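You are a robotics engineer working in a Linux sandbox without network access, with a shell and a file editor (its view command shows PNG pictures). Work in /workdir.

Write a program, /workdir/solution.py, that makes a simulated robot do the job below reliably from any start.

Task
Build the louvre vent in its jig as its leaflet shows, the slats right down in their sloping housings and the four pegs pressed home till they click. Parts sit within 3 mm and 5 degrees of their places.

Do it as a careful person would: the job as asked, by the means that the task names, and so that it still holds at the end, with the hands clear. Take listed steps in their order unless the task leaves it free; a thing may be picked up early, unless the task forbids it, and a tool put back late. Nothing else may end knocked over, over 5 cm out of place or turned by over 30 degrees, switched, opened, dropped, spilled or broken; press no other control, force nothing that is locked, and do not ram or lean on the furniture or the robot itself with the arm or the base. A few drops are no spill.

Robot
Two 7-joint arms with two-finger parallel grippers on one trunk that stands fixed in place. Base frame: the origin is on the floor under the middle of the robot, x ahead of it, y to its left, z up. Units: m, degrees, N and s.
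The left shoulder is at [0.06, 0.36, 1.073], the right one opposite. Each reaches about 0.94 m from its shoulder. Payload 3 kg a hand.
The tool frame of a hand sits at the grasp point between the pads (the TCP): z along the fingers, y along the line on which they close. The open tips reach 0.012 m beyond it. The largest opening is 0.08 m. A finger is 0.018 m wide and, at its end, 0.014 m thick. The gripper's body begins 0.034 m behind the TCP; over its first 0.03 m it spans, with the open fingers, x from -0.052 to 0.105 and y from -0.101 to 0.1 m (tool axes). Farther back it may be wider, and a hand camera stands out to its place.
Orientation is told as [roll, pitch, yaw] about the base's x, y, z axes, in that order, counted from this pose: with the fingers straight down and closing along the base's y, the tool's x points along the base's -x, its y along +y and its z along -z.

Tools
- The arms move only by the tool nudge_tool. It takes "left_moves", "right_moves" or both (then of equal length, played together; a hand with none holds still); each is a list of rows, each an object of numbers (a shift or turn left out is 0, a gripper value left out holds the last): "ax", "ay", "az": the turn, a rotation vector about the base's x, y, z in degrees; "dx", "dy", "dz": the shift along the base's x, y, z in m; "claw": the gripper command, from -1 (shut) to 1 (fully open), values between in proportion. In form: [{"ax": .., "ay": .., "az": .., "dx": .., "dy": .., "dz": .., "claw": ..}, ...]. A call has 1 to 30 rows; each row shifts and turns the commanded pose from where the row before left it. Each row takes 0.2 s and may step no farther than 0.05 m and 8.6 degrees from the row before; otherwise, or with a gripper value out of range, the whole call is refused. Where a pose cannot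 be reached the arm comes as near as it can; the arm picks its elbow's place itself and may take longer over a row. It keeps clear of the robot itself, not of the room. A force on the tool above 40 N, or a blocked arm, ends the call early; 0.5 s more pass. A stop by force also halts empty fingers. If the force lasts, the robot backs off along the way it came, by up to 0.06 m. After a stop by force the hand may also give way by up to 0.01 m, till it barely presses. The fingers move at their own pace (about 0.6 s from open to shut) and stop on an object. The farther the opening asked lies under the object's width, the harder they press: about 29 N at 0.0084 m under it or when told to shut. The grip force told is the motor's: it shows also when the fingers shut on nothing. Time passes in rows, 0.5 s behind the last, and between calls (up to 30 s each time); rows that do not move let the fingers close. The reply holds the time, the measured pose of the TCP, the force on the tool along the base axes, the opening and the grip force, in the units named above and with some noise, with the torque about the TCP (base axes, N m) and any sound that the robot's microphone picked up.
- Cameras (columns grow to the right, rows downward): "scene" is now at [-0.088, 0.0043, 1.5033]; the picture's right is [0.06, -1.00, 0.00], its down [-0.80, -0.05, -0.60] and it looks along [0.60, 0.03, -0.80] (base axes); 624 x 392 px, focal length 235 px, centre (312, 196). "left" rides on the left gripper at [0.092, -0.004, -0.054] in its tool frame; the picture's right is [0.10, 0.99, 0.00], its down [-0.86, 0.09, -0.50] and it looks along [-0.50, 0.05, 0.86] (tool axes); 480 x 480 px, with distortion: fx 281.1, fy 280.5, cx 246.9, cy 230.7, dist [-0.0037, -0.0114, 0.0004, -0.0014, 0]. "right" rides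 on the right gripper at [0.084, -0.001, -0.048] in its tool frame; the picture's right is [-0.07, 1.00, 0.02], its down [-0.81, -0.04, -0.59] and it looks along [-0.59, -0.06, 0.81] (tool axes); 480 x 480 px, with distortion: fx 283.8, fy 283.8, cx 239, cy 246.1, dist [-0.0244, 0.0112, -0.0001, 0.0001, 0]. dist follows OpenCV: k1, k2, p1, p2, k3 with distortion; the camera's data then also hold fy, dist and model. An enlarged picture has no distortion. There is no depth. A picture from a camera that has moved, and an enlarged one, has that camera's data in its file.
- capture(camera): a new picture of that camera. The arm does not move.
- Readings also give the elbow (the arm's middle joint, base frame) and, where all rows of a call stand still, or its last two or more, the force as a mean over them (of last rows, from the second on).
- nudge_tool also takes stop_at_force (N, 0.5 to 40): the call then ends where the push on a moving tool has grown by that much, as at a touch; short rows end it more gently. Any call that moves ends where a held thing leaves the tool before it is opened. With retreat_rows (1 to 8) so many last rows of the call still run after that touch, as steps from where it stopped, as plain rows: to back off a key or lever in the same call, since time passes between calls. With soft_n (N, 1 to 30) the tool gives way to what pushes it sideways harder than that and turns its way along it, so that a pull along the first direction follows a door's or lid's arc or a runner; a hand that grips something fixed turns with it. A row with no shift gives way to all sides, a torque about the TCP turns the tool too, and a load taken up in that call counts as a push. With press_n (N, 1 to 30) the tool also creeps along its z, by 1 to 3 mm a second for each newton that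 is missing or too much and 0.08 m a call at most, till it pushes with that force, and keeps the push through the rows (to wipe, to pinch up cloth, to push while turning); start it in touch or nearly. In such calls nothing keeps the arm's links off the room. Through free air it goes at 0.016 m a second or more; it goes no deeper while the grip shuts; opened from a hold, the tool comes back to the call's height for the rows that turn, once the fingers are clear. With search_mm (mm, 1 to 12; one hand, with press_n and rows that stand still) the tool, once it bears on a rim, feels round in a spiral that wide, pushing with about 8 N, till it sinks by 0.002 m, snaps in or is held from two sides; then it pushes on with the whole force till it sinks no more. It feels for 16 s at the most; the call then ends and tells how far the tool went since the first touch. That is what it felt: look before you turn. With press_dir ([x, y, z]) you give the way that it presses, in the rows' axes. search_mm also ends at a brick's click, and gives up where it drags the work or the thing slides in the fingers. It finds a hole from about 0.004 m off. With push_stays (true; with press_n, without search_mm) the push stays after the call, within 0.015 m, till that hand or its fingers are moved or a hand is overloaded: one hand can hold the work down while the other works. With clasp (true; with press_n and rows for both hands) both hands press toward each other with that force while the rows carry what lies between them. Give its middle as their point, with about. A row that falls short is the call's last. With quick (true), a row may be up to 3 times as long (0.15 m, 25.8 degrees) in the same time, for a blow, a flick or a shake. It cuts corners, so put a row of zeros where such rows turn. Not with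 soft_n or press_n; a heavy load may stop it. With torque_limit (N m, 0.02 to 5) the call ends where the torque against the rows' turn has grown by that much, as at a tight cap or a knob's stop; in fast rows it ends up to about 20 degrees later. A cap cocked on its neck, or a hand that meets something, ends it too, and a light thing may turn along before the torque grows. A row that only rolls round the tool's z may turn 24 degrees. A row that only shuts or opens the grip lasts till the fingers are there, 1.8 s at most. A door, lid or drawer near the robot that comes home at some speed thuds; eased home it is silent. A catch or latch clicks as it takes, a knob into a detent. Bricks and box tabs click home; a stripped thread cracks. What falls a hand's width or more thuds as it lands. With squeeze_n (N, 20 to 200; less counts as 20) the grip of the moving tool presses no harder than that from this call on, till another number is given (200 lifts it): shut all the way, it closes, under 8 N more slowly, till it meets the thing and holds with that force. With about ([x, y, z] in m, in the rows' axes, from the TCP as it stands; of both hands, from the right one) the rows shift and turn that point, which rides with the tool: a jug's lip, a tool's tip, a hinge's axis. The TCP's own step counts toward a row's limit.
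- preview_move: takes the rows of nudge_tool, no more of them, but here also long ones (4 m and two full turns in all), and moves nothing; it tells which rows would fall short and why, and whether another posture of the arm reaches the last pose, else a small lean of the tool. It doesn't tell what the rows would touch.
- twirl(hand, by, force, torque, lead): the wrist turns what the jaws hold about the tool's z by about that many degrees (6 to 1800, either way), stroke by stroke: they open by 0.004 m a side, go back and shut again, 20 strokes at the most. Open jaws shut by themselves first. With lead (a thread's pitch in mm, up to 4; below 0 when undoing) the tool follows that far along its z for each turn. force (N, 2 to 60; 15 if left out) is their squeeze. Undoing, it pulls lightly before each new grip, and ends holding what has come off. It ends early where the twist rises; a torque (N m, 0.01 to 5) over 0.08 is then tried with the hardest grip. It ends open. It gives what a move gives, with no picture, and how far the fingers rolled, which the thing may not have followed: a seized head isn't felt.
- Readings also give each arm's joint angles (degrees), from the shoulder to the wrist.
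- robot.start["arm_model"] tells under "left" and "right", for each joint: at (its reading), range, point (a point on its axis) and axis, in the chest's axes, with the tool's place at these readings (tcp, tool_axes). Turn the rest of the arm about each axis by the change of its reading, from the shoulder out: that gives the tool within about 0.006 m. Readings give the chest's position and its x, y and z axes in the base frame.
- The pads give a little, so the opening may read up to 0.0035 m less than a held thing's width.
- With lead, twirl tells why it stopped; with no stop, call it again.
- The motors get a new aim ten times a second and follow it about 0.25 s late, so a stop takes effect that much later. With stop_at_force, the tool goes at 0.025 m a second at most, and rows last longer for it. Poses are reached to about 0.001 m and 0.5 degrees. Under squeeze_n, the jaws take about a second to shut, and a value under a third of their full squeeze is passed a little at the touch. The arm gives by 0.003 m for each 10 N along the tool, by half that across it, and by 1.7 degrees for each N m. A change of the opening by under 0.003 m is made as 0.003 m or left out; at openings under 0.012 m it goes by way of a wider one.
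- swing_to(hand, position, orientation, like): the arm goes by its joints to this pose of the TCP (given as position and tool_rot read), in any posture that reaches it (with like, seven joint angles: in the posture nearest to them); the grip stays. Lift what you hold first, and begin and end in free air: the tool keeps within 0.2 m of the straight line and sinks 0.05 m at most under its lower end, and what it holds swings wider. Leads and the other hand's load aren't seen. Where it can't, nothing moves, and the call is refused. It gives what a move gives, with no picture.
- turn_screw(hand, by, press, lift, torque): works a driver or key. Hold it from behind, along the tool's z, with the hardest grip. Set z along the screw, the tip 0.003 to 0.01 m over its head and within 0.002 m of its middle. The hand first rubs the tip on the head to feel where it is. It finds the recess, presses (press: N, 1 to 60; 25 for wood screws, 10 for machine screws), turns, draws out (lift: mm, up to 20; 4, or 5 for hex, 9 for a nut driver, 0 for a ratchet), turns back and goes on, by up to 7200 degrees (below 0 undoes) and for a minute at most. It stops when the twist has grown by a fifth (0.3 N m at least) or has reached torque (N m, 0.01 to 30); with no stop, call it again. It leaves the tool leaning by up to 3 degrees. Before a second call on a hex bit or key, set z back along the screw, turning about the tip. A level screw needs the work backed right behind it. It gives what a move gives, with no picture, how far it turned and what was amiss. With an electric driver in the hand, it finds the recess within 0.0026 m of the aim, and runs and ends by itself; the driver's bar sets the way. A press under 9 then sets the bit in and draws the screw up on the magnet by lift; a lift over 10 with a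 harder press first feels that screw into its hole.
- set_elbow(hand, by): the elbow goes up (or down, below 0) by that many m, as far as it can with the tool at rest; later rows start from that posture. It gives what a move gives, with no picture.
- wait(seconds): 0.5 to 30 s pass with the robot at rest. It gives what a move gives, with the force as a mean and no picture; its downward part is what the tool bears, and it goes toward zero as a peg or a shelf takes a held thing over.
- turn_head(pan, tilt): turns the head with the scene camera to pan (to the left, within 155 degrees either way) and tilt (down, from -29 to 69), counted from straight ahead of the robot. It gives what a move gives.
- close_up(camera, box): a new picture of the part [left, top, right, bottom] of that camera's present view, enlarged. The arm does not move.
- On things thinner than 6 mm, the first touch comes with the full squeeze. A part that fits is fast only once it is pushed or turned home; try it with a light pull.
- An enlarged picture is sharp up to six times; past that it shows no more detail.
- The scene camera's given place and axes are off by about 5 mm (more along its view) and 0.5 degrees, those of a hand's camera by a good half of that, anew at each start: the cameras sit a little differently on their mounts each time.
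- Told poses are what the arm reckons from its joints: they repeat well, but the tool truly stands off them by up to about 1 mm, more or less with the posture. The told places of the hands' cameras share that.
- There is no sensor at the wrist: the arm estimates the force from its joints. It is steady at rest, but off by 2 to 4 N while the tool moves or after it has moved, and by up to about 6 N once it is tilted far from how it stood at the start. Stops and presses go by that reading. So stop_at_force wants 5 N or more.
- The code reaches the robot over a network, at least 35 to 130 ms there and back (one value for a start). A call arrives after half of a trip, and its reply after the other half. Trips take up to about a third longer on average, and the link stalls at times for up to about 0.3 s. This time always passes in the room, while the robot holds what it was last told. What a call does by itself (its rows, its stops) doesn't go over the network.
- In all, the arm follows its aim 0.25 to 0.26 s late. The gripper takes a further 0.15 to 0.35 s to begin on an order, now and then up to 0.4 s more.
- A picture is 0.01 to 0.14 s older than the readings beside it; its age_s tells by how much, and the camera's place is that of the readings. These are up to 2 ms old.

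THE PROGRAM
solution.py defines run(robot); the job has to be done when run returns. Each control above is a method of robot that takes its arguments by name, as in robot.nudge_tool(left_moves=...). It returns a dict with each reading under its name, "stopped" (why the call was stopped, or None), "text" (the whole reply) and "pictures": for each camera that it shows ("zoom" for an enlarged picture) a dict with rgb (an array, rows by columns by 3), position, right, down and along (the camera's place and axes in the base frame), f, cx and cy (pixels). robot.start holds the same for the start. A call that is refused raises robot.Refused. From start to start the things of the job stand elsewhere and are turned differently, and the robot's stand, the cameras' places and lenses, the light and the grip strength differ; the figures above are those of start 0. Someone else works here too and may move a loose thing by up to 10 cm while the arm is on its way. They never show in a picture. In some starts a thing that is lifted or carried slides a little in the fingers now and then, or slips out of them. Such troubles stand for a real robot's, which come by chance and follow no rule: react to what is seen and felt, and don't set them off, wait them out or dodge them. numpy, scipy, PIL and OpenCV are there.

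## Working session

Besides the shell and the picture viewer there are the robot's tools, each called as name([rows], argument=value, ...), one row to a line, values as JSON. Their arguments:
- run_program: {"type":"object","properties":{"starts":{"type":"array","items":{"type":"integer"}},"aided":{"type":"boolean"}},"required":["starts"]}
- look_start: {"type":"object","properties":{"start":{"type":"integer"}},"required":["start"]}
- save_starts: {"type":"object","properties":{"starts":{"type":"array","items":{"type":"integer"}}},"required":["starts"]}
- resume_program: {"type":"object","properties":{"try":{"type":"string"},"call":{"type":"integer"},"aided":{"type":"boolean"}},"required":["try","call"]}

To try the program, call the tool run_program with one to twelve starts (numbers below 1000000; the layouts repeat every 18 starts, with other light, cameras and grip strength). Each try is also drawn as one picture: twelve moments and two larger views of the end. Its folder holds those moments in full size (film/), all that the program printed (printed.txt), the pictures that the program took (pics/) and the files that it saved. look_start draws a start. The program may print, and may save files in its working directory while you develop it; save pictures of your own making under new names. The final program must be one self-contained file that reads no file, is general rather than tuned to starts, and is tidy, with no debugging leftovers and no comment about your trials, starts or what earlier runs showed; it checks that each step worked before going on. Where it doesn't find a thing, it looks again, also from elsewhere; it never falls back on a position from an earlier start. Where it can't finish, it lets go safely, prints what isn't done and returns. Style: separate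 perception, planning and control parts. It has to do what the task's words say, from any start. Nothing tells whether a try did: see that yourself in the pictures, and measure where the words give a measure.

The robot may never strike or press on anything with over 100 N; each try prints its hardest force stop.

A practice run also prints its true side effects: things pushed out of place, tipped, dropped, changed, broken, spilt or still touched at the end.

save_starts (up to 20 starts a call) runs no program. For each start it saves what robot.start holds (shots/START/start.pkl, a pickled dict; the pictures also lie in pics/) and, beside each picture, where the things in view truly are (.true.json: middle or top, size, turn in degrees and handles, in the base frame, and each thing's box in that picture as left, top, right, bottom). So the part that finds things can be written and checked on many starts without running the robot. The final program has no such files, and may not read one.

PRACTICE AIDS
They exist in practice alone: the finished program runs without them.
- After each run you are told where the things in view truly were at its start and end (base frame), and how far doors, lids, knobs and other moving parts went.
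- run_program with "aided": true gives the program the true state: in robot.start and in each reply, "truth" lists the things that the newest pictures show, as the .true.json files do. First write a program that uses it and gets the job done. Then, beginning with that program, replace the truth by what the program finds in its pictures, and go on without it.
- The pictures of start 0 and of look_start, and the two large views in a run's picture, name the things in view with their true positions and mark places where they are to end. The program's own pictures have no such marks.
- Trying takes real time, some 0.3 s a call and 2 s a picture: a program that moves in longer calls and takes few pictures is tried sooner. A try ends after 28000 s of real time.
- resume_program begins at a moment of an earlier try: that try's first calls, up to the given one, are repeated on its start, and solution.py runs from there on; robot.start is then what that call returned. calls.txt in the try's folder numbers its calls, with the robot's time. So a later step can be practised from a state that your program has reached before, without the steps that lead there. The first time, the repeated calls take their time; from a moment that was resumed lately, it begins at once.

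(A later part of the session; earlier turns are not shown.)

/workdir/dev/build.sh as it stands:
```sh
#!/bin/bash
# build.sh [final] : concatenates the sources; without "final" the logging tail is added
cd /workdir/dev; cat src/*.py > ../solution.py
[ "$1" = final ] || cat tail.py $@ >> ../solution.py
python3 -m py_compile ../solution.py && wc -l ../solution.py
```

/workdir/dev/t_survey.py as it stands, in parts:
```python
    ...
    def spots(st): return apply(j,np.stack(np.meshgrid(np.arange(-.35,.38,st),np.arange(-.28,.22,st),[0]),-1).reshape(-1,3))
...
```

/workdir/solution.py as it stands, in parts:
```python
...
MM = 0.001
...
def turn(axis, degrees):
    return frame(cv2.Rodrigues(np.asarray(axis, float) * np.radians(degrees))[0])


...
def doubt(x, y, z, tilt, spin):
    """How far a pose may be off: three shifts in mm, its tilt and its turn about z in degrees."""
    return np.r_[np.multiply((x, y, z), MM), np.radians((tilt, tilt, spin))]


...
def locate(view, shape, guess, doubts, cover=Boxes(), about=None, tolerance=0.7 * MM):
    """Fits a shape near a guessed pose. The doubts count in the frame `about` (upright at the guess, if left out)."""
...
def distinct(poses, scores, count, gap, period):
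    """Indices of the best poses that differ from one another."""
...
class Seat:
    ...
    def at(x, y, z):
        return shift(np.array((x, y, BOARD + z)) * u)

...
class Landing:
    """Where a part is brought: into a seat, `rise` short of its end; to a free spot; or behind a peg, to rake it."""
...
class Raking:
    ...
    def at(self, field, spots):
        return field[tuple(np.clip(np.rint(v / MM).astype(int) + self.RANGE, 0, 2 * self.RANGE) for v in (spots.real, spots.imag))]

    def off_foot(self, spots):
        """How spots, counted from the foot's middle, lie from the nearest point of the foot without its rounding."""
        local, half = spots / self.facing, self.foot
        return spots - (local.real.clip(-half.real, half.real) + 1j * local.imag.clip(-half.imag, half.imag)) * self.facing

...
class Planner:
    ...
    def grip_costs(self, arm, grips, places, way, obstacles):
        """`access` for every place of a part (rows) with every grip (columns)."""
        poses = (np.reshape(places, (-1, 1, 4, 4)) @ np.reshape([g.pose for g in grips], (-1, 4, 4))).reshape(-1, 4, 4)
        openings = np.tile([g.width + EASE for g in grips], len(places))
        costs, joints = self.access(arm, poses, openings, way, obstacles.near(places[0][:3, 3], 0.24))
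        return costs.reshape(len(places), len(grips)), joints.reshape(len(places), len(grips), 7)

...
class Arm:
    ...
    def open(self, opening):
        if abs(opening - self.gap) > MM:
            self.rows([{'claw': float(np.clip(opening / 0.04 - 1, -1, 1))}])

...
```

```bash
cd /workdir && cat dev/src/c_scene.py
```

```text
@dataclass(eq=False)
class Thing:
    shape: Shape
    pose: np.ndarray

    @property
    def solid(self):
        return self.shape.solid.moved(self.pose)

    @property
    def fallen(self):
        return self.shape.name != 'peg' and bool(self.pose[2, 2] < 0.7)

    @property
    def across(self):
        """The short axis that lies most nearly level."""
        return int((np.abs(self.pose[2, :3]) + (self.shape.half == self.shape.half.max())).argmin())

    @property
    def way(self):
        """Whence fingers can slide down its sides: from straight above, unless it leans."""
        sides = self.pose[:3, self.across] * (self.shape.name != 'peg')
        return unit(Z - sides * sides[2])


@dataclass(eq=False)
class Seat:
    """A part's place in the jig's frame. It comes in against `way`, and meets its mates `depth` before the end."""
    name: str
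    shape: Shape
    pose: np.ndarray
    way: np.ndarray
    depth: float
    open_side: np.ndarray
    mates: tuple = ()
    thing: Thing = None
    presses: int = 0
    clicked: bool = False
    done: bool = False

    def twins(self):
        """The poses of the part that are as good as one another, as turns in its own frame."""
        if self.shape.name == 'peg':
            return [turn(Z, degrees) for degrees in range(0, 360, 30)]
        return [turn(Z, degrees) for degrees in range(0, 360, self.shape.period)]

    def misfit(self, pose):
        """How far a part at this pose stands out of the seat, and how far beside it: its worst corner, a peg's tip."""
        off = inverse(self.pose) @ pose
        if self.shape.name == 'peg':
            corners = [-Z * self.shape.half]
        else:
            corners = Boxes(np.eye(4), self.shape.half).corners()[0]
            off = min((off @ twin for twin in self.twins()), key=lambda p: angle(p, np.eye(4)))
        moves = (apply(off, corners) - corners) @ self.pose[:3, :3].T
        out = moves @ self.way
        return float(np.abs(out).max()), float(np.linalg.norm(moves - np.outer(out, self.way), axis=1).max())


def vent_seats(scale):
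    """The seats, in the leaflet's steps: stiles, slats, rails, pegs."""
    u = scale * MM
    slat, rail, peg = slat_shape(scale), rail_shape(scale), peg_shape(scale)
    slope = turn(X, SLOPE)
    sides, ends = (('left', -1), ('right', 1)), (('back', 1), ('front', -1))

    def at(x, y, z):
        return shift(np.array((x, y, BOARD + z)) * u)

    stiles = [Seat(f'{side} stile', stile_shape(f'{side} stile', scale, -x), at(x * STILE_X, 0, 20), Z, 10 * u, X * x)
              for side, x in sides]
    slats = [Seat(f'slat {k + 1}', slat, at(0, k * HOUSING_PITCH - 49.5, 23) @ slope, slope[:3, 2], 44 * u,
                  slope[:3, 1], stiles) for k in (3, 2, 1, 0)]
    rails = [Seat(f'{end} rail', rail, at(0, y * RAIL_Y, 20), Z, 20 * u, Y * y, stiles) for end, y in ends]
    pegs = [Seat(f'{end} {side} peg', peg, at(x * STILE_X, y * RAIL_Y, 29), Z, 36 * u, X * 0, [under])
            for (end, y), under in zip(ends, rails) for side, x in sides[::-1]]
    return [stiles, *([seat] for seat in slats), rails, pegs]


class Bench:
    """What is known of the bench: the jig, its seats, the loose parts and whatever else is in the way."""

    SURE, LIKELY, FAINT = 0.8, 0.68, 0.5

    def __init__(self, jig, scale):
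        self.holders, self.loose, self.mistaken = [], [], []
        self.leaflet, self.clutter, self.relief = None, Boxes(), np.nan
        self.set_jig(jig, scale)

    def set_jig(self, pose, scale):
        self.jig, self.scale = Thing(jig_shape(scale), pose), scale
        self.steps = vent_seats(scale)
        self.seats = sum(self.steps, [])
        self.holder_shapes = Counter([block_shape(scale), rack_shape(scale)])

    def holding(self, name):
        return [holder for holder in self.holders if holder.shape.name == name]

    def parts_for(self, seats):
        return [thing for thing in self.loose if any(thing.shape is seat.shape for seat in seats)]

    def bears(self, shape, poses, margin=0.01):
        """For each pose, whether a part there is well within the bench's top."""
        local = inverse(self.jig.pose) @ poses
        corners = shape.solid.grown(margin).corners().reshape(-1, 3) @ local[:, :3, :3].transpose(0, 2, 1)
        return BENCH.distance_to((corners + local[:, None, :3, 3]) * (1, 1, 0)).max(1) < MM

    def forget(self, thing):
        """Drops a loose part that has proved a false find; what misleads twice isn't believed again."""
        self.loose.remove(thing)
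        self.mistaken.append(thing)

    def vacate(self, seat):
        """Takes a seat for empty, and the parts that rested on it for loose. Returns the part that was in it."""
        self.loose += [self.vacate(other) for other in self.seats if other.thing and seat in other.mates]
        thing, seat.thing, seat.done, seat.clicked = seat.thing, None, False, False
        return thing

    def placed(self):
        return [seat.thing for seat in self.seats if seat.thing]

    def open_step(self):
        """The first step that isn't done."""
        return next((step for step in self.steps if not all(seat.done for seat in step)), [])

    def open_seats(self):
        return [seat for seat in self.open_step() if not seat.done]

    def things(self, without=()):
        return [t for t in (self.jig, self.leaflet, *self.holders, *self.loose, *self.placed()) if t not in without]

    def solids(self, without=()):
        return sum((thing.solid for thing in self.things(without)), Boxes())

    def cover(self, without=()):
        return sum((thing.shape.core.moved(thing.pose) for thing in self.things(without)), Boxes())

    def tall(self):
        return BENCH_BACK.moved(self.jig.pose) + TRUNK + self.leaflet.solid

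    def obstacles(self, without=()):
        return self.solids(without) + self.clutter + self.tall()

    def grid(self, step, far=0.38):
        """Points on the bench within the arms' range, in the jig's frame."""
        return np.stack(np.meshgrid(np.arange(-0.32, far, step), np.arange(-0.23, 0.24, step), 0.0), -1)[:, :, 0]

    def missing(self):
        """How many things of each shape haven't been found."""
        wanted = Counter(seat.shape for seat in self.seats if not seat.thing) + self.holder_shapes
        return wanted - Counter(thing.shape for thing in self.loose + self.holders)

    def green_limit(self, view):
        """The greenness that tells the bench's top from wood in this picture."""
        return np.nanpercentile(view.sample(view.greenness, apply(self.jig.pose, self.grid(0.01))), 85) - 0.09

    def find_leaflet(self, view):
        """Fits the leaflet; if it isn't made out, a long one is taken to stand right behind the jig."""
        guess = self.jig.pose @ shift(Y * (self.jig.shape.half[1] + 6 * MM))
        seen = max((locate(view, leaflet_shape(half), guess, doubt(22, 7, 0.5, 0.4, 1.5), about=guess)
                    for half in range(188, 228, 3)), key=lambda s: s.score)
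        if seen.score < 0.55:
            seen = Sighting(leaflet_shape(235), guess @ shift(-6 * MM * Y))
        self.leaflet = Thing(seen.shape, seen.pose)

    def check(self, view, thing, hand=Boxes(), slack=4):
        """Looks for a loose thing where it was: as it usually rests, unless it clearly fits better otherwise."""
        shape, cover, turned = thing.shape, self.cover([thing]) + hand, slack * 0.04 / thing.shape.half.max()
        propped = locate(view, shape, thing.pose, doubt(slack, slack, slack / 2, slack / 2, turned), cover)
        drops = [(self.jig.pose @ rest - thing.pose)[2, 3] for rest in shape.rests]
        if np.abs(drops).min() > 2.5 * MM:
            return propped
        if any(shape.solid.gaps(thing.pose, rack.solid)[0] > 0.01 for rack in self.holding('rack')):
            drops = drops[-1:]
        usual, *others = (locate(view, shape, shift(Z * drop) @ thing.pose, doubt(slack, slack, 0.5, 0.3, turned), cover)
                          for drop in drops)
        resting = best_of([usual] + [seen for seen in others if seen.score > usual.score + 0.03])
        return propped if propped.score > resting.score + 0.08 else resting

    def in_seat(self, seat, view, hand):
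        """Looks for a part in its seat: at any depth and, the farther it stands out, also cocked or leaning."""
        shape, home, cover = seat.shape, self.jig.pose @ seat.pose, hand + self.cover([seat.thing])
        up, found = shift(Z * shape.half[2]), []
        for out in np.arange(0, seat.depth + MM, 2 * MM):
            foot = home @ shift(Z * out) @ inverse(up)
            shown = shown_edges(view, shape, foot @ up, cover)
            poses = np.array([foot @ turn(X, lean) @ turn(Y, cock) @ up
                              for lean in (range(-12, 13, 3) if out > 7 * MM else [0])
                              for cock in np.arange(-9, 10, 1.5) if np.radians(abs(cock)) * shape.half[0] <= out])
            if len(shown):
                likeliest = poses[rough_scores(view, shape, shown, poses, 2 * MM).argmax()]
                found += [locate(view, shape, guess, doubt(0.6, 0.6 + out / MM / 20, 1, 2, 0.5), cover, foot)
                          for guess in (foot @ up, likeliest)]

        def merit(seen):
            proud, beside = seat.misfit(inverse(self.jig.pose) @ seen.pose)
            return seen.score - 0.1 * proud / seat.depth - (beside > (3 if shape.name in ('peg', 'slat') else 11) * MM)

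        return max([Sighting(shape, home)] + found, key=merit)

    def is_gone(self, seat, view, hand=Boxes()):
        """Whether a fitted bar fails to show in its seat."""
        seen = locate(view, seat.shape, seat.thing.pose, doubt(1.5, 1.5, 1, 1, 0.5), hand + self.cover([seat.thing]))
        return seat.shape.name != 'peg' and len(seen.shown) > 25 and seen.score < self.FAINT

    def take_in(self, view, hand=Boxes(), tipped=False):
        """Forgets loose parts that are gone from their places, and searches the view for all that are missing."""
        for thing in list(self.loose):
            seen = self.check(view, thing, hand)
            if seen.score > self.LIKELY:
                thing.pose = seen.pose
            elif seen.score < self.FAINT and len(seen.shown) > 20 and view.pixel_size(thing.pose[:3, 3]) < 1.2 * MM:
                self.loose.remove(thing)
        for seat in self.open_seats():
            if not seat.thing and self.missing()[seat.shape]:
                seen = self.in_seat(seat, view, hand)
                seat.thing = Thing(seen.shape, seen.pose) if seen.score > self.SURE else None
        shapes = [shape for shape in self.missing() if not (tipped and shape.name == 'rack')]
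        for thing in self.things() if shapes else ():
            self.explain(view, thing, hand)
        for small in (False, True):
            self.accept([seen for shape in shapes if (shape.name == 'peg') == small
                         for seen in self.candidates(view, shape, hand, tipped and shape.name != 'block')], view, hand)

    def explain(self, view, thing, hand):
        shown = shown_edges(view, thing.shape, thing.pose, self.cover([thing]) + hand)
        ends = thing.shape.points[shown, None] + thing.shape.directions[shown, None] * [[-4 * MM], [4 * MM]]
        view.explain(apply(thing.pose, ends))

    def candidates(self, view, shape, hand, tipped):
        """Sightings of a shape as it usually stands or, if it may be `tipped`, lying anyhow and on anything."""
        step, count = {'peg': (3 * MM, 24), 'slat': (4 * MM, 20)}.get(shape.name, (5 * MM, 10))
        cover, solids, green, found = self.cover() + hand, self.solids(), self.green_limit(view), []
        for rest in shape.rests[:1] + (shape.odd_rests + shape.leans) * tipped:
            for height in (0, 0.014, 0.046) if tipped else [0]:
                rolled_off = shape.name == 'peg' and rest is shape.rests[0] and not height
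                spots = self.grid(step, NEXT_KIT + 0.09 * rolled_off).reshape(-1, 3)
                middles = apply(self.jig.pose, spots) + rest[:3, 3] + Z * height
                middles = middles[view.sample(view.greenness, middles) < green]
                middles = middles[~cover.hide(middles, view.eye)]
                if height:
                    middles = middles[solids.distance_to(middles - rest[:3, 3]) < min(shape.half.max(), 0.03)]
                found += search(view, shape, rest, middles - rest[:3, 3], step, green, count if not found else 8,
                                doubt(3, 3, 0.7, 0.3, 3), cover)
        found = [seen for seen in found if shape.solid.gaps(seen.pose, solids)[0] > -0.012]
        if tipped and found:
            for i in distinct(np.array([s.pose for s in found]), np.array([s.score for s in found]), 8, 0.015, 180):
                found += locate_propped(view, found[i], cover, solids, BENCH.moved(self.jig.pose))
        for block in self.holding('block') if shape.name == 'peg' else ():
            holes = [block.pose @ shift((X * x + Z * 8) * shape.unit) for x in BLOCK_HOLES]
            found += [locate(view, shape, hole, doubt(1, 1, 1.5, 1, 1), cover) for hole in holes]
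        return found

    def is_plausible(self, seen):
        """Whether one more of its kind is wanted, and it has room and something to rest on where it was seen."""
        solid, local = seen.shape.solid, inverse(self.jig.pose) @ seen.pose
        if seen.score < (self.FAINT if local[0, 3] < NEXT_KIT else 0.77) or not self.missing()[seen.shape]:
            return False
        misled = sum(wrong.shape is seen.shape and distance(seen.pose, wrong.pose) < 0.015 for wrong in self.mistaken)
        holders = self.holding('block') if seen.shape.name == 'peg' and seen.pose[2, 2] > 0.9 else []
        gap = solid.gaps(seen.pose, self.solids(holders))[0]
        if solid.moved(local).bottom() < 7 * MM:
            rests = np.abs(seen.pose[2, :3]).max() > 0.98 or gap < 9 * MM
        else:
            rests = solid.gaps(shift(-Z * 8 * MM) @ seen.pose, self.solids([self.leaflet]))[0] < min(0, gap - MM)
        return misled < 2 and gap > -3.5 * MM and rests and BENCH.distance_to(local[None, :3, 3] - Z * 0.3)[0] < -3 * MM

    def accept(self, sightings, view, hand):
        """Takes the best sightings for things. Each is weighed anew against those before it, which may hide it."""
        for enough in (self.SURE, self.LIKELY):
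            sightings = sorted(sightings, key=lambda seen: -seen.score)
            for i, seen in enumerate(sightings):
                if self.is_plausible(seen):
                    sightings[i] = seen = self.check(view, Thing(seen.shape, seen.pose), hand, 1)
                in_sight = len(seen.shown) / (1 + seen.shape.facing(apply(inverse(seen.pose), view.eye)).sum())
                if seen.score > enough + 0.35 * max(0, 0.65 - in_sight) and self.is_plausible(seen):
                    thing = Thing(seen.shape, seen.pose)
                    (self.holders if seen.shape in self.holder_shapes else self.loose).append(thing)
                    self.explain(view, thing, hand)

    def map_clutter(self, view, hand=Boxes(), anew=False):
        """Boxes round whatever else stands beyond the jig (the slats' rack, another kit). Each view pares them down."""
        step = 6 * MM
        cells = self.grid(step, 0.46)
        (x, y, _), points, green = cells.transpose(2, 0, 1), apply(self.jig.pose, cells), self.green_limit(view)
        known = sum((t.solid.grown((12 if t.shape.name == 'block' else 3) * MM) for t in self.things()), hand)
        ground = view.sample(view.greenness, points)
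        ground[known.hide(points.reshape(-1, 3) + Z * MM, view.eye).reshape(x.shape)] = np.nan
        filled = binary_opening((ground < green) & (x > 0.11) & (y < 0.12), np.ones((2, 2)))
        ceiling = np.where(x < NEXT_KIT, 0.018, np.where(x < 0.38, 0.042, 0.056))
        heights = ground * 0
        for level in np.arange(0.004, 0.05, 0.008):
            heights[filled & ~(view.sample(view.greenness, points + Z * level) > green)] = level + 0.012
        self.relief = np.fmin(np.minimum(heights, ceiling), np.nan if anew else self.relief)
        spans = []
        for row, levels in zip(cells.transpose(1, 0, 2), np.nan_to_num(self.relief).T):
            for height, run in itertools.groupby(zip(levels, row), key=lambda cell: cell[0]):
                run = [cell for _, cell in run]
                if height:
                    spans.append((run[0] - (X + Y) * step / 2, run[-1] + (X + Y) * step / 2 + Z * height))
        self.clutter = Boxes.spanning(*spans).moved(self.jig.pose) if spans else Boxes()

    def anchor(self, view, cover, without=()):
        """Sets a hand camera's view right by the jig and the parts in it. Returns where the arm takes the room to be."""
        home = inverse(self.jig.pose)
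        members = [self.jig] + [thing for thing in self.placed() if thing not in without]
        whole = joined_shape([(thing.shape, home @ thing.pose) for thing in members])
        seen = locate(view, whole, self.jig.pose, doubt(1.2, 1.2, 1.0, 0.15, 0.15),
                      cover + self.cover([*members, *without]), about=shift(view.eye))
        if seen.score < 0.35:
            return np.eye(4)
        drift = seen.pose @ home
        view.pose = inverse(drift) @ view.pose
        return drift

    def play_of(self, seat, view, cover):
        """Measures the seat's mates again, and returns the shift that their play gives the seat."""
        shifts = []
        for mate in seat.mates:
            seen = locate(view, mate.shape, mate.thing.pose, doubt(0.4, 0.4, 0.2, 0.1, 0.2),
                          cover + self.cover([mate.thing]))
            if seen.score > 0.5:
                mate.thing.pose = seen.pose
            shifts.append((mate.thing.pose - self.jig.pose @ mate.pose)[:3, 3])
        return shift(np.mean(shifts, 0) * (1, 1, 0)) if shifts else np.eye(4)


def find_jig(view, height):
    """Likely poses of the jig on a bench of about this height, best first."""
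    spots = np.stack(np.meshgrid(np.arange(0.3, 0.9, 0.01), np.arange(-0.6, 0.6, 0.01), height), -1).reshape(-1, 3)
    green = np.nanpercentile(view.sample(view.greenness, spots), 93) - 0.12
    found = [seen for scale in (0.97, 1.03)
             for seen in search(view, jig_shape(scale), np.eye(4), spots, 0.01, green, 5, doubt(6, 6, 0.1, 0.001, 3))]
    poses = np.reshape([seen.pose @ turn(Z, 180 * (seen.pose[0, 0] < 0)) for seen in found], (-1, 4, 4))
    return poses[distinct(poses, np.array([seen.score for seen in found]), 3, 0.03, 180)]
```

```bash
cd /workdir && awk 'length>120 {print FILENAME": "FNR":"$0}' dev/src/*.py | sed 's#dev/src/##'
```

```text
b_shapes.py: 186:    """The leaflet leaning on its stand, with its rim and its printed border. Its origin is in the middle of its foot."""
c_perception.py: 241:    return [locate(view, shape, poses[i], doubts, cover) for i in distinct(poses, scores, count, 2.2 * step, shape.period)]
c_perception.py: 258:    return [locate(view, shape, poses[i], doubt(2, 2, 0.7, 2, 3), cover) for i in distinct(poses, scores, 8, 5 * MM, 360)]
c_scene.py: 175:        usual, *others = (locate(view, shape, shift(Z * drop) @ thing.pose, doubt(slack, slack, 0.5, 0.3, turned), cover)
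c_scene.py: 304:        """Sets a hand camera's view right by the jig and the parts in it. Returns where the arm takes the room to be."""
e_planning.py: 130:        yield from grips_at(peg, across, head + axes[2] * over * MM, depth, 14 * u, (-15, 0, 15, 30, 42), over / 4, True)
e_planning.py: 151:    ways = [(depth, 0, 0.4 * rank) for rank, depth in enumerate({'slat': (15, 11), 'rail': (18, 10)}.get(shape.name, [20]))]
e_planning.py: 215:        side = np.r_[-25 + 1j, -24 + 2.7j, np.arange(-22, 11, 2) + 4j, np.arange(11, 24, 2) + 7j, 25 + np.arange(1, 6, 2) * 1j]
e_planning.py: 223:        self.trouble = np.maximum(0, reach - 0.74) + 2 * np.maximum(0, 0.035 - self.room) + 5 * np.maximum(0, 0.05 - inside)
e_planning.py: 226:        return field[tuple(np.clip(np.rint(v / MM).astype(int) + self.RANGE, 0, 2 * self.RANGE) for v in (spots.real, spots.imag))]
e_planning.py: 231:        return spots - (local.real.clip(-half.real, half.real) + 1j * local.imag.clip(-half.imag, half.imag)) * self.facing
e_planning.py: 239:                gaps = np.abs(self.off_foot(points - foot[:, None])) - self.rounding if by_foot else self.at(self.room, points) + MM
e_planning.py: 260:        spot, way = np.nonzero((close & (np.abs(spots - 0.012) > 0.007))[:, None] & ((headings * toward[:, None].conj()).real > 0))
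e_planning.py: 276:        """How the raker may stand on the spot under its foot, upright or with its top toward the robot: (pose, cost)."""
e_planning.py: 282:        return [(level @ shift(-X * half[2] / 2) @ turn(Y, -90 - lean) @ shift(half * (1, 0, -1)) @ turn(Z, degrees), lean / 18)
e_planning.py: 491:            move = self.best_move(thing, takings, [Landing(pose, Z, cost) for pose, cost in zip(poses, later)], obstacles)
e_planning.py: 554:                onward = np.maximum.accumulate(self.grip_costs(arm, [touches[i] for i in chosen], path, Z, obstacles)[0])
e_planning.py: 559:                        move = Move(totals.min(), arm, thing, touches[best], Landing(path[k], Z), over, over, track[1:k + 1])
e_planning.py: 686:        for up, out in ((0.01, 0), (0.01, -0.03), (0.05, 0), (0.03, 0.06), (0.1, 0), (0.08, 0.1), (0.16, 0.04), (0.24, 0.1)):
g_job.py: 94:            *_, mount, score = calibrate([view], bench.jig.pose, bench.scale, np.full(7, 1e-5), doubt(5, 5, 14, 0.5, 0.5))
g_job.py: 155:        """Looks at the part from just above it and, if need be, from elsewhere. Returns the tool pose to come down to."""
g_job.py: 325:        """Eases the held part through its seat's mouth, at first off the mark by `dodge`. Returns how far it is to go."""
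g_job.py: 356:            arm.move_by(landing.way * ((self.tool_for(drift, mouth + 10 * MM) - arm.pose)[:3, 3] @ landing.way), guard=15)
g_job.py: 360:        """Looks at a part in its seat. Returns how far it stands out (None if it isn't made out) and the seat's shift."""
```

```bash
cd /workdir/dev && python3 - <<'E'
import glob
S={p:open(p).read() for p in glob.glob('src/*.py')}
def rep(a,b):
    hit=[p for p in S if a in S[p]]; assert len(hit)==1 and S[hit[0]].count(a)==1,(a,hit)
    S[hit[0]]=S[hit[0]].replace(a,b)
def brk(a,b,n): rep(a+' '+b, a+'\n'+' '*n+b)
rep("with its rim and its printed border. Its origin is in the middle of its foot.","with its rim and printed border. Its origin is the middle of its foot.")
brk("[locate(view, shape, poses[i], doubts, cover)","for i in distinct(poses, scores, count",12)
brk("doubt(2, 2, 0.7, 2, 3), cover)","for i in distinct",12)
rep("""doubt(slack, slack, 0.5, 0.3, turned), cover)
                          for drop in drops)""","""doubt(slack, slack, 0.5, 0.3, turned),
                                 cover) for drop in drops)""")
rep("by the jig and the parts in it. Returns where","by the jig and its parts. Returns where")
brk("depth, 14 * u, (-15, 0, 15, 30, 42),","over / 4, True)",28)
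brk("ways = [(depth, 0, 0.4 * rank)","for rank, depth in",12)
brk("np.arange(11, 24, 2) + 7j,","25 + np.arange",21)
rep("self.trouble = np.maximum(0, reach - 0.74) + 2 * np.maximum(0, 0.035 - self.room) + 5 * np.maximum(0, 0.05 - inside)",
    "self.trouble = (np.maximum(0, reach - 0.74) + 2 * np.maximum(0, 0.035 - self.room)\n"+' '*24+"+ 5 * np.maximum(0, 0.05 - inside))")
brk("self.RANGE, 0, 2 * self.RANGE)","for v in (spots.real",27)
rep("gaps = np.abs(self.off_foot(points - foot[:, None])) - self.rounding if by_foot else self.at(self.room, points) + MM",
    "gaps = (np.abs(self.off_foot(points - foot[:, None])) - self.rounding if by_foot\n"+' '*24+"else self.at(self.room, points) + MM)")
brk("spots - (local.real.clip(-half.real, half.real)","+ 1j * local.imag",24)
brk("(np.abs(spots - 0.012) > 0.007))[:, None]","& ((headings",31)
rep("How the raker may stand on the spot under its foot, upright or with its top toward the robot: (pose, cost).","How the raker may stand on the spot under its foot, upright or leaning toward the robot: (pose, cost).")
brk("@ turn(Z, degrees),","lean / 18)",17)
brk("for pose, cost in zip(poses, later)],","obstacles)",34)
rep("onward = np.maximum.accumulate(self.grip_costs(","onward = np.maximum.accumulate(\n"+' '*20+"self.grip_costs(")
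brk("Landing(path[k], Z), over, over,","track[1:k + 1])",36)
brk("(0.1, 0), (0.08, 0.1),","(0.16, 0.04), (0.24, 0.1)):",24)
brk("bench.scale, np.full(7, 1e-5),","doubt(5, 5, 14",41)
rep("and, if need be, from elsewhere. Returns the tool pose to come down to.","and, if need be, from elsewhere. Returns the pose to come down to.")
rep("at first off the mark by `dodge`. Returns how far it is to go.","at first off the mark by `dodge`. Returns the way left.")
brk("- arm.pose)[:3, 3] @ landing.way),","guard=15)",24)
rep("(None if it isn't made out) and the seat's shift","(None if not made out) and the seat's shift")
for p,s in S.items(): open(p,'w').write(s)
E
./build.sh final; cd ..; awk 'length>120' solution.py | wc -l; python3 - <<'E'
import ast
def norm(p):
    t=ast.parse(open(p).read())
    for n in ast.walk(t):
        if isinstance(n,(ast.FunctionDef,ast.ClassDef,ast.Module)) and ast.get_docstring(n): n.body=n.body[1:]
    return ast.dump(t)
print('same code:', norm('solution.py')==norm('runs/solution_057.py'))
E
grep -n -A1 "^# =====" solution.py | grep -v "=====\|^--" | grep "#"; grep -n "lean / 18" -B1 -A2 solution.py
```

```text
2523 ../solution.py
0
same code: True
19-# Geometry
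406-# Perception
1042-# Planning
1854-# Control
2010-# The job
1405-            leans = [(0, X)] + [(18, turn(Z, degrees)[:3, 1]) for degrees in (135, 180, 225)]
1406:            return [(turn(axis, lean) @ turn(Z, degrees) @ shift(Z * half[2]), lean / 18)
1407-                    for lean, axis in leans for degrees in range(0, 360, 20)]
1408-        return [(level @ shift(-X * half[2] / 2) @ turn(Y, -90 - lean) @ shift(half * (1, 0, -1)) @ turn(Z, degrees),
1409:                 lean / 18)
1410-                for lean in (0, 9, 18) for degrees in (0, 180)]
1411-
```

run_program(starts=[3614,3615,3616,3617,3618,3619,540003,540005,540007,540008,540011,540012])

```text
start 3614: the program ran to its end; ended at 1151 s after 691 calls; force stops 0; side effects: none; picture: runs/058_start3614/film.png
truly, at the start (base frame, m): left stile middle [0.318, 0.177, 0.731], turned 12.0 degrees; lapped rail middle [0.476, -0.06, 0.731], turned -23.0 degrees; right stile middle [0.467, 0.102, 0.731], turned 172.0 degrees; lapped rail middle [0.702, -0.007, 0.731], turned -95.0 degrees; cedar slat middle [0.801, 0.084, 0.734], turned -6.0 degrees; cedar slat middle [0.803, 0.127, 0.734], turned -4.0 degrees; cedar slat middle [0.81, 0.152, 0.734], turned -3.0 degrees; cedar slat middle [0.807, 0.196, 0.734], turned -3.0 degrees; oak peg middle [0.622, -0.044, 0.716], turned -11.0 degrees; oak peg middle [0.792, -0.043, 0.716], turned 167.0 degrees; oak peg middle [0.747, -0.064, 0.716], turned 167.0 degrees; oak peg middle [0.855, -0.038, 0.716], turned -161.0 degrees; louvre vent leaflet middle [0.623, 0.327, 0.838], turned -4.0 degrees; manifold leaflet middle [0.617, 0.554, 0.838], turned 177.0 degrees
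truly, at the end (base frame, m): left stile middle [0.523, 0.117, 0.743], turned -3.0 degrees; lapped rail middle [0.598, 0.202, 0.743], turned -3.0 degrees; right stile middle [0.663, 0.109, 0.743], turned -3.0 degrees; lapped rail middle [0.588, 0.024, 0.743], turned 177.0 degrees; cedar slat middle [0.596, 0.163, 0.745], turned -3.0 degrees; cedar slat middle [0.593, 0.096, 0.745], turned -3.0 degrees; cedar slat middle [0.594, 0.129, 0.745], turned -3.0 degrees; cedar slat middle [0.591, 0.063, 0.745], turned -3.0 degrees; oak peg middle [0.658, 0.02, 0.752], turned -53.0 degrees; oak peg middle [0.667, 0.199, 0.752], turned -83.0 degrees; oak peg middle [0.519, 0.027, 0.752], turned -63.0 degrees
Setback: the slat did not come to rest on the stiles.
Setback: the fingers met something on their way to the peg.
The louvre vent is built.

start 3615: the program ran to its end; ended at 996 s after 632 calls; force stops 0; side effects: none; picture: runs/058_start3615/film.png
truly, at the start (base frame, m): left stile middle [0.388, -0.006, 0.738], turned -178.0 degrees; lapped rail middle [0.434, -0.057, 0.738], turned 87.0 degrees; right stile middle [0.275, 0.057, 0.738], turned 8.0 degrees; lapped rail middle [0.56, -0.088, 0.738], turned 21.0 degrees; cedar slat middle [0.772, 0.087, 0.741], turned 6.0 degrees; cedar slat middle [0.767, 0.131, 0.741], turned 6.0 degrees; cedar slat middle [0.763, 0.175, 0.741], turned 6.0 degrees; cedar slat middle [0.759, 0.22, 0.741], turned 6.0 degrees; oak peg middle [0.594, -0.026, 0.723], turned 175.0 degrees; oak peg middle [0.676, -0.021, 0.723], turned -97.0 degrees; oak peg middle [0.763, -0.051, 0.723], turned -149.0 degrees; oak peg middle [0.849, -0.059, 0.723], turned 28.0 degrees; louvre vent leaflet middle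 [0.537, 0.319, 0.852], turned 6.0 degrees; manifold leaflet middle [0.523, 0.549, 0.852], turned -176.0 degrees
truly, at the end (base frame, m): left stile middle [0.482, 0.096, 0.75], turned 5.0 degrees; lapped rail middle [0.563, 0.011, 0.75], turned 5.0 degrees; right stile middle [0.625, 0.11, 0.75], turned 5.0 degrees; lapped rail middle [0.545, 0.195, 0.75], turned 5.0 degrees; cedar slat middle [0.55, 0.154, 0.753], turned 6.0 degrees; cedar slat middle [0.552, 0.12, 0.753], turned 6.0 degrees; cedar slat middle [0.556, 0.086, 0.753], turned 6.0 degrees; cedar slat middle [0.558, 0.052, 0.753], turned -174.0 degrees; oak peg middle [0.491, 0.004, 0.76], turned -9.0 degrees; oak peg middle [0.474, 0.188, 0.76], turned -45.0 degrees; oak peg middle [0.616, 0.202, 0.76], turned 3.0 degrees; oak peg middle [0.634, 0.018, 0.76], turned -54.0 degrees
The louvre vent is built.

start 3616: the program ran to its end; ended at 1488 s after 952 calls; force stops 0; side effects: none; picture: runs/058_start3616/film.png
truly, at the start (base frame, m): left stile middle [0.446, 0.162, 0.748], turned -170.0 degrees; lapped rail middle [0.37, -0.001, 0.748], turned 19.0 degrees; right stile middle [0.336, 0.152, 0.748], turned 171.0 degrees; lapped rail middle [0.617, 0.036, 0.748], turned 3.0 degrees; cedar slat middle [0.78, 0.216, 0.751], turned 9.0 degrees; cedar slat middle [0.773, 0.26, 0.751], turned 9.0 degrees; cedar slat middle [0.766, 0.305, 0.751], turned 9.0 degrees; cedar slat middle [0.759, 0.35, 0.751], turned 9.0 degrees; oak peg middle [0.78, 0.118, 0.733], turned 92.0 degrees; oak peg middle [0.701, 0.182, 0.733], turned -17.0 degrees; oak peg middle [0.811, 0.153, 0.755], turned 9.0 degrees; oak peg middle [0.763, 0.049, 0.733], turned -96.0 degrees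; louvre vent leaflet middle [0.528, 0.437, 0.859], turned 9.0 degrees; brass bathroom bolt middle [0.928, 0.146, 0.749], turned 9.0 degrees; manifold leaflet middle [0.491, 0.658, 0.859], turned -172.0 degrees
truly, at the end (base frame, m): left stile middle [0.41, 0.213, 0.753], turned -171.0 degrees; lapped rail middle [0.432, 0.005, 0.748], turned 13.0 degrees; right stile middle [0.634, 0.232, 0.76], turned 9.0 degrees; lapped rail middle [0.617, 0.036, 0.748], turned 3.0 degrees; cedar slat middle [0.78, 0.216, 0.751], turned 9.0 degrees; cedar slat middle [0.773, 0.26, 0.751], turned 9.0 degrees; cedar slat middle [0.766, 0.305, 0.751], turned 9.0 degrees; cedar slat middle [0.759, 0.35, 0.751], turned 9.0 degrees; oak peg middle [0.78, 0.118, 0.733], turned 92.0 degrees; oak peg middle [0.701, 0.182, 0.733], turned -17.0 degrees; oak peg middle [0.811, 0.153, 0.755], turned 9.0 degrees; oak peg middle [0.763, 0.049, 0.733], turned -96.0 degrees; louvre vent leaflet middle [0.528, 0.437, 0.859], turned 9.0 degrees
Setback: the left arm was stopped on its way: stopped (left hand): the held thing left the tool; the commanded pose is now the measured one.
Setback: the rail did not come up freely.
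Stopped: the left stile could not be fitted.
Not done: left stile, slat 4, slat 3, slat 2, slat 1, back rail, front rail, back right peg, back left peg, front right peg, front left peg.

start 3617: the program ran to its end; ended at 965 s after 617 calls; force stops 0; side effects: none; picture: runs/058_start3617/film.png
truly, at the start (base frame, m): left stile middle [0.434, 0.165, 0.75], turned -26.0 degrees; lapped rail middle [0.493, -0.004, 0.75], turned 180.0 degrees; right stile middle [0.331, 0.156, 0.75], turned -7.0 degrees; lapped rail middle [0.472, 0.123, 0.75], turned 65.0 degrees; cedar slat middle [0.802, 0.065, 0.753], turned -10.0 degrees; cedar slat middle [0.811, 0.124, 0.753], turned -9.0 degrees; cedar slat middle [0.817, 0.149, 0.753], turned -10.0 degrees; cedar slat middle [0.824, 0.191, 0.753], turned -10.0 degrees; oak peg middle [0.713, -0.055, 0.736], turned -66.0 degrees; oak peg middle [0.796, 0.039, 0.736], turned -102.0 degrees; oak peg middle [0.74, -0.021, 0.736], turned -69.0 degrees; oak peg middle [0.823, -0.103, 0.736], turned -128.0 degrees; louvre vent leaflet middle [0.634, 0.352, 0.865], turned -10.0 degrees; manifold leaflet middle [0.669, 0.573, 0.865], turned 170.0 degrees
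truly, at the end (base frame, m): left stile middle [0.528, 0.149, 0.762], turned -10.0 degrees; lapped rail middle [0.612, 0.223, 0.762], turned 170.0 degrees; right stile middle [0.663, 0.125, 0.762], turned -10.0 degrees; lapped rail middle [0.58, 0.05, 0.762], turned -10.0 degrees; cedar slat middle [0.604, 0.184, 0.764], turned -10.0 degrees; cedar slat middle [0.598, 0.152, 0.764], turned -10.0 degrees; cedar slat middle [0.592, 0.12, 0.764], turned 170.0 degrees; cedar slat middle [0.588, 0.088, 0.764], turned 170.0 degrees; oak peg middle [0.544, 0.235, 0.77], turned -171.0 degrees; oak peg middle [0.513, 0.062, 0.77], turned -51.0 degrees; oak peg middle [0.647, 0.038, 0.77], turned -107.0 degrees; louvre vent leaflet middle [0.634, 0.352, 0.865], turned -10.0 degrees
The louvre vent is built.

start 3618: the program ran to its end; ended at 1109 s after 675 calls; force stops 0; side effects: none; picture: runs/058_start3618/film.png
truly, at the start (base frame, m): left stile middle [0.363, 0.069, 0.738], turned -18.0 degrees; lapped rail middle [0.387, -0.118, 0.738], turned -5.0 degrees; right stile middle [0.282, 0.158, 0.738], turned -4.0 degrees; lapped rail middle [0.784, 0.027, 0.738], turned -179.0 degrees; cedar slat middle [0.781, 0.088, 0.742], turned 7.0 degrees; cedar slat middle [0.78, 0.127, 0.742], turned 4.0 degrees; cedar slat middle [0.776, 0.155, 0.742], turned 4.0 degrees; cedar slat middle [0.773, 0.198, 0.742], turned 4.0 degrees; oak peg middle [0.562, -0.076, 0.724], turned -112.0 degrees; oak peg middle [0.744, -0.072, 0.724], turned -97.0 degrees; oak peg middle [0.818, -0.034, 0.724], turned 103.0 degrees; oak peg middle [0.843, -0.099, 0.724], turned -110.0 degrees; louvre vent leaflet middle [0.551, 0.309, 0.854], turned 4.0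 degrees; manifold leaflet middle [0.537, 0.531, 0.854], turned -176.0 degrees
truly, at the end (base frame, m): left stile middle [0.496, 0.086, 0.75], turned 4.0 degrees; lapped rail middle [0.559, 0.179, 0.75], turned 3.0 degrees; right stile middle [0.634, 0.095, 0.75], turned 4.0 degrees; lapped rail middle [0.571, 0.001, 0.75], turned 4.0 degrees; cedar slat middle [0.561, 0.14, 0.753], turned 3.0 degrees; cedar slat middle [0.563, 0.107, 0.753], turned 3.0 degrees; cedar slat middle [0.566, 0.074, 0.753], turned 3.0 degrees; cedar slat middle [0.568, 0.041, 0.753], turned 3.0 degrees; oak peg middle [0.502, -0.002, 0.759], turned -31.0 degrees; oak peg middle [0.49, 0.175, 0.76], turned -157.0 degrees; oak peg middle [0.64, 0.006, 0.759], turned -48.0 degrees; louvre vent leaflet middle [0.551, 0.309, 0.854], turned 4.0 degrees
Setback: the rail did not come up freely.
Setback: the rail did not come up freely.
Setback: the right arm was stopped on its way: stopped (right hand): the held thing left the tool; the commanded pose is now the measured one.
The louvre vent is built.

start 3619: the program ran to its end; ended at 996 s after 628 calls; force stops 0; side effects: none; picture: runs/058_start3619/film.png
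truly, at the start (base frame, m): left stile middle [0.62, -0.001, 0.736], turned -99.0 degrees; lapped rail middle [0.444, -0.05, 0.736], turned -18.0 degrees; right stile middle [0.298, 0.12, 0.736], turned 7.0 degrees; lapped rail middle [0.364, 0.121, 0.736], turned -84.0 degrees; cedar slat middle [0.787, 0.155, 0.74], turned 9.0 degrees; cedar slat middle [0.781, 0.199, 0.74], turned 9.0 degrees; cedar slat middle [0.774, 0.243, 0.74], turned 9.0 degrees; cedar slat middle [0.767, 0.287, 0.74], turned 9.0 degrees; oak peg middle [0.703, 0.035, 0.722], turned -23.0 degrees; oak peg middle [0.711, 0.104, 0.722], turned -70.0 degrees; oak peg middle [0.847, 0.063, 0.722], turned 31.0 degrees; oak peg middle [0.873, 0.132, 0.722], turned 125.0 degrees; louvre vent leaflet middle [0.536, 0.376, 0.85], turned 9.0 degrees; manifold leaflet middle [0.502, 0.596, 0.85], turned -171.0 degrees
truly, at the end (base frame, m): left stile middle [0.499, 0.149, 0.749], turned 9.0 degrees; lapped rail middle [0.555, 0.251, 0.749], turned 9.0 degrees; right stile middle [0.64, 0.17, 0.749], turned 9.0 degrees; lapped rail middle [0.583, 0.069, 0.749], turned 9.0 degrees; cedar slat middle [0.561, 0.21, 0.752], turned 9.0 degrees; cedar slat middle [0.567, 0.176, 0.752], turned 9.0 degrees; cedar slat middle [0.573, 0.143, 0.752], turned 9.0 degrees; cedar slat middle [0.577, 0.109, 0.752], turned 9.0 degrees; oak peg middle [0.484, 0.24, 0.759], turned -148.0 degrees; oak peg middle [0.654, 0.079, 0.758], turned -122.0 degrees; oak peg middle [0.513, 0.058, 0.758], turned -55.0 degrees
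The louvre vent is built.

start 540003: the program ran to its end; ended at 1058 s after 652 calls; force stops 0; side effects: none; picture: runs/058_start540003/film.png
truly, at the start (base frame, m): left stile middle [0.485, 0.095, 0.733], turned -71.0 degrees; lapped rail middle [0.45, 0.202, 0.733], turned -102.0 degrees; right stile middle [0.311, 0.325, 0.733], turned 10.0 degrees; lapped rail middle [0.65, 0.154, 0.734], turned -122.0 degrees; cedar slat middle [0.812, 0.319, 0.737], turned 11.0 degrees; cedar slat middle [0.803, 0.377, 0.737], turned 13.0 degrees; cedar slat middle [0.795, 0.403, 0.737], turned 11.0 degrees; cedar slat middle [0.79, 0.428, 0.737], turned 12.0 degrees; oak peg middle [0.776, 0.194, 0.719], turned -71.0 degrees; oak peg middle [0.723, 0.285, 0.719], turned 5.0 degrees; oak peg middle [0.881, 0.186, 0.719], turned -99.0 degrees; oak peg middle [0.887, 0.307, 0.719], turned 153.0 degrees; louvre vent leaflet middle [0.551, 0.525, 0.836], turned 11.0 degrees; manifold leaflet middle [0.512, 0.74, 0.836], turned -168.0 degrees
truly, at the end (base frame, m): left stile middle [0.526, 0.297, 0.745], turned 12.0 degrees; lapped rail middle [0.613, 0.223, 0.745], turned -168.0 degrees; right stile middle [0.662, 0.325, 0.745], turned 12.0 degrees; lapped rail middle [0.576, 0.398, 0.745], turned -169.0 degrees; cedar slat middle [0.585, 0.359, 0.748], turned 12.0 degrees; cedar slat middle [0.591, 0.327, 0.748], turned 12.0 degrees; cedar slat middle [0.599, 0.295, 0.748], turned 12.0 degrees; cedar slat middle [0.604, 0.262, 0.748], turned 12.0 degrees; oak peg middle [0.644, 0.412, 0.754], turned -31.0 degrees; oak peg middle [0.681, 0.237, 0.754], turned 64.0 degrees; oak peg middle [0.545, 0.21, 0.754], turned -100.0 degrees
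Setback: the left stile is not where it was seen.
Setback: the fingers met something on their way to the slat.
The louvre vent is built.

start 540005: the program ran to its end; ended at 1103 s after 656 calls; force stops 0; side effects: none; picture: runs/058_start540005/film.png
truly, at the start (base frame, m): left stile middle [0.393, 0.102, 0.746], turned 9.0 degrees; lapped rail middle [0.504, -0.048, 0.746], turned 21.0 degrees; right stile middle [0.323, 0.043, 0.746], turned -165.0 degrees; lapped rail middle [0.669, -0.044, 0.747], turned -52.0 degrees; cedar slat middle [0.778, 0.117, 0.75], turned 7.0 degrees; cedar slat middle [0.773, 0.161, 0.75], turned 7.0 degrees; cedar slat middle [0.767, 0.204, 0.75], turned 7.0 degrees; cedar slat middle [0.761, 0.247, 0.75], turned 7.0 degrees; oak peg middle [0.756, -0.029, 0.732], turned 160.0 degrees; oak peg middle [0.835, -0.009, 0.732], turned 166.0 degrees; oak peg middle [0.849, 0.029, 0.732], turned 4.0 degrees; oak peg middle [0.882, 0.14, 0.732], turned -98.0 degrees; louvre vent leaflet middle [0.541, 0.344, 0.861], turned 8.0 degrees; manifold leaflet middle [0.503, 0.562, 0.861], turned -173.0 degrees
truly, at the end (base frame, m): left stile middle [0.492, 0.116, 0.759], turned 8.0 degrees; lapped rail middle [0.549, 0.214, 0.759], turned 7.0 degrees; right stile middle [0.63, 0.134, 0.759], turned 8.0 degrees; lapped rail middle [0.573, 0.036, 0.759], turned 7.0 degrees; cedar slat middle [0.554, 0.174, 0.761], turned 7.0 degrees; cedar slat middle [0.559, 0.141, 0.761], turned 7.0 degrees; cedar slat middle [0.564, 0.108, 0.761], turned -173.0 degrees; cedar slat middle [0.567, 0.075, 0.761], turned 7.0 degrees; oak peg middle [0.618, 0.223, 0.768], turned -71.0 degrees; oak peg middle [0.504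, 0.027, 0.768], turned -10.0 degrees; oak peg middle [0.642, 0.045, 0.768], turned -83.0 degrees; louvre vent leaflet middle [0.541, 0.344, 0.861], turned 8.0 degrees
The louvre vent is built.

start 540007: the program ran to its end; ended at 1040 s after 649 calls; force stops 0; side effects: none; picture: runs/058_start540007/film.png
truly, at the start (base frame, m): left stile middle [0.453, 0.11, 0.735], turned 168.0 degrees; lapped rail middle [0.363, -0.067, 0.735], turned -32.0 degrees; right stile middle [0.341, 0.161, 0.735], turned 177.0 degrees; lapped rail middle [0.662, -0.082, 0.735], turned 178.0 degrees; cedar slat middle [0.816, 0.061, 0.739], turned -2.0 degrees; cedar slat middle [0.818, 0.123, 0.739], turned -4.0 degrees; cedar slat middle [0.819, 0.149, 0.739], turned -2.0 degrees; cedar slat middle [0.821, 0.193, 0.739], turned -2.0 degrees; oak peg middle [0.682, -0.037, 0.721], turned -107.0 degrees; oak peg middle [0.742, -0.032, 0.721], turned 89.0 degrees; oak peg middle [0.812, -0.075, 0.721], turned -91.0 degrees; oak peg middle [0.867, 0.017, 0.721], turned -54.0 degrees; louvre vent leaflet middle [0.61, 0.323, 0.85], turned -2.0 degrees; manifold leaflet middle [0.618, 0.546, 0.85], turned 178.0 degrees; brass bathroom bolt middle [0.925, -0.043, 0.737], turned -14.0 degrees
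truly, at the end (base frame, m): left stile middle [0.532, 0.107, 0.747], turned -2.0 degrees; lapped rail middle [0.6, 0.014, 0.747], turned -2.0 degrees; right stile middle [0.674, 0.103, 0.747], turned -2.0 degrees; lapped rail middle [0.606, 0.196, 0.747], turned 178.0 degrees; cedar slat middle [0.604, 0.156, 0.75], turned -2.0 degrees; cedar slat middle [0.602, 0.088, 0.75], turned -2.0 degrees; cedar slat middle [0.603, 0.122, 0.75], turned -2.0 degrees; cedar slat middle [0.602, 0.054, 0.75], turned -2.0 degrees; oak peg middle [0.671, 0.012, 0.757], turned -50.0 degrees; oak peg middle [0.535, 0.199, 0.757], turned -110.0 degrees; oak peg middle [0.677, 0.194, 0.757], turned -81.0 degrees; oak peg middle [0.53, 0.016, 0.757], turned -70.0 degrees
The louvre vent is built.

start 540008: the program ran to its end; ended at 1082 s after 669 calls; force stops 0; side effects: none; picture: runs/058_start540008/film.png
truly, at the start (base frame, m): left stile middle [0.521, -0.013, 0.741], turned -47.0 degrees; lapped rail middle [0.476, -0.107, 0.741], turned 44.0 degrees; right stile middle [0.535, 0.135, 0.741], turned 146.0 degrees; lapped rail middle [0.588, -0.214, 0.741], turned -46.0 degrees; cedar slat middle [0.779, -0.284, 0.744], turned -48.0 degrees; cedar slat middle [0.812, -0.248, 0.744], turned -57.0 degrees; cedar slat middle [0.84, -0.229, 0.744], turned -48.0 degrees; cedar slat middle [0.87, -0.202, 0.744], turned -48.0 degrees; oak peg middle [0.614, -0.377, 0.727], turned -111.0 degrees; oak peg middle [0.868, -0.402, 0.727], turned -100.0 degrees; oak peg middle [0.714, -0.462, 0.727], turned -177.0 degrees; oak peg middle [0.761, -0.417, 0.727], turned -117.0 degrees; brass bathroom bolt middle [0.797, -0.45, 0.744], turned -48.0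 degrees; louvre vent leaflet middle [0.838, 0.028, 0.854], turned -48.0 degrees
truly, at the end (base frame, m): left stile middle [0.614, -0.054, 0.752], turned -48.0 degrees; lapped rail middle [0.596, -0.16, 0.752], turned -48.0 degrees; right stile middle [0.702, -0.152, 0.752], turned -48.0 degrees; lapped rail middle [0.721, -0.046, 0.752], turned -48.0 degrees; cedar slat middle [0.693, -0.072, 0.755], turned -48.0 degrees; cedar slat middle [0.67, -0.093, 0.755], turned 132.0 degrees; cedar slat middle [0.647, -0.114, 0.755], turned 132.0 degrees; cedar slat middle [0.623, -0.135, 0.755], turned 132.0 degrees; oak peg middle [0.765, -0.095, 0.761], turned -62.0 degrees; oak peg middle [0.551, -0.111, 0.761], turned -22.0 degrees; oak peg middle [0.64, -0.208, 0.761], turned -48.0 degrees; oak peg middle [0.677, 0.002, 0.761], turned 170.0 degrees
The louvre vent is built.

start 540011: the program ran to its end; ended at 969 s after 598 calls; force stops 0; side effects: none; picture: runs/058_start540011/film.png
truly, at the start (base frame, m): left stile middle [0.426, 0.06, 0.73], turned 37.0 degrees; lapped rail middle [0.431, -0.082, 0.73], turned -6.0 degrees; right stile middle [0.324, 0.007, 0.73], turned 2.0 degrees; lapped rail middle [0.61, -0.052, 0.73], turned 16.0 degrees; cedar slat middle [0.808, 0.06, 0.733], turned -2.0 degrees; cedar slat middle [0.81, 0.101, 0.733], turned -2.0 degrees; cedar slat middle [0.811, 0.141, 0.733], turned -2.0 degrees; cedar slat middle [0.813, 0.182, 0.733], turned -2.0 degrees; oak peg middle [0.733, -0.07, 0.717], turned -162.0 degrees; oak peg middle [0.788, -0.081, 0.717], turned -178.0 degrees; oak peg middle [0.862, -0.107, 0.717], turned -102.0 degrees; oak peg middle [0.86, 0.031, 0.717], turned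 89.0 degrees; louvre vent leaflet middle [0.565, 0.324, 0.838], turned -3.0 degrees; manifold leaflet middle [0.608, 0.542, 0.838], turned 175.0 degrees
truly, at the end (base frame, m): left stile middle [0.53, 0.102, 0.742], turned -2.0 degrees; lapped rail middle [0.592, 0.015, 0.741], turned -2.0 degrees; right stile middle [0.66, 0.097, 0.742], turned -2.0 degrees; lapped rail middle [0.598, 0.184, 0.741], turned -2.0 degrees; cedar slat middle [0.594, 0.083, 0.744], turned -2.0 degrees; cedar slat middle [0.594, 0.052, 0.744], turned 178.0 degrees; cedar slat middle [0.595, 0.115, 0.744], turned -2.0 degrees; cedar slat middle [0.597, 0.146, 0.744], turned -2.0 degrees; oak peg middle [0.663, 0.181, 0.75], turned -79.0 degrees; oak peg middle [0.657, 0.013, 0.75], turned -49.0 degrees; oak peg middle [0.527, 0.018, 0.75], turned -18.0 degrees; oak peg middle [0.533, 0.186, 0.75], turned -141.0 degrees
Setback: the peg sits badly in the fingers.
The louvre vent is built.

start 540012: the program ran to its end; ended at 1264 s after 661 calls; force stops 0; side effects: none; picture: runs/058_start540012/film.png
truly, at the start (base frame, m): left stile middle [0.494, 0.265, 0.739], turned -176.0 degrees; lapped rail middle [0.363, 0.169, 0.739], turned -79.0 degrees; right stile middle [0.417, 0.238, 0.739], turned 16.0 degrees; lapped rail middle [0.599, 0.1, 0.739], turned 22.0 degrees; cedar slat middle [0.825, 0.226, 0.738], turned 0.0 degrees; cedar slat middle [0.821, 0.291, 0.743], turned 4.0 degrees; cedar slat middle [0.825, 0.336, 0.743], turned 3.0 degrees; cedar slat middle [0.823, 0.381, 0.743], turned 3.0 degrees; oak peg middle [0.882, 0.087, 0.724], turned -34.0 degrees; oak peg middle [0.736, 0.098, 0.724], turned 150.0 degrees; louvre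 vent leaflet middle [0.613, 0.494, 0.854], turned 4.0 degrees; manifold leaflet middle [0.588, 0.713, 0.854], turned -177.0 degrees
truly, at the end (base frame, m): left stile middle [0.542, 0.268, 0.752], turned 3.0 degrees; lapped rail middle [0.619, 0.18, 0.752], turned 3.0 degrees; right stile middle [0.685, 0.276, 0.752], turned 3.0 degrees; lapped rail middle [0.609, 0.365, 0.752], turned 3.0 degrees; cedar slat middle [0.615, 0.255, 0.754], turned 3.0 degrees; cedar slat middle [0.611, 0.323, 0.754], turned 3.0 degrees; cedar slat middle [0.613, 0.289, 0.754], turned 3.0 degrees; cedar slat middle [0.617, 0.22, 0.754], turned 3.0 degrees; oak peg middle [0.691, 0.184, 0.761], turned 22.0 degrees; oak peg middle [0.537, 0.36, 0.761], turned -105.0 degrees; oak peg middle [0.547, 0.176, 0.761], turned 153.0 degrees
Setback: there is no way to bring a part to the front left peg.
Setback: there is no way to bring a part to the front left peg.
Setback: there is no way to bring a part to the front left peg.
Setback: there is no way to bring a part to the front left peg.
The louvre vent is built.
```

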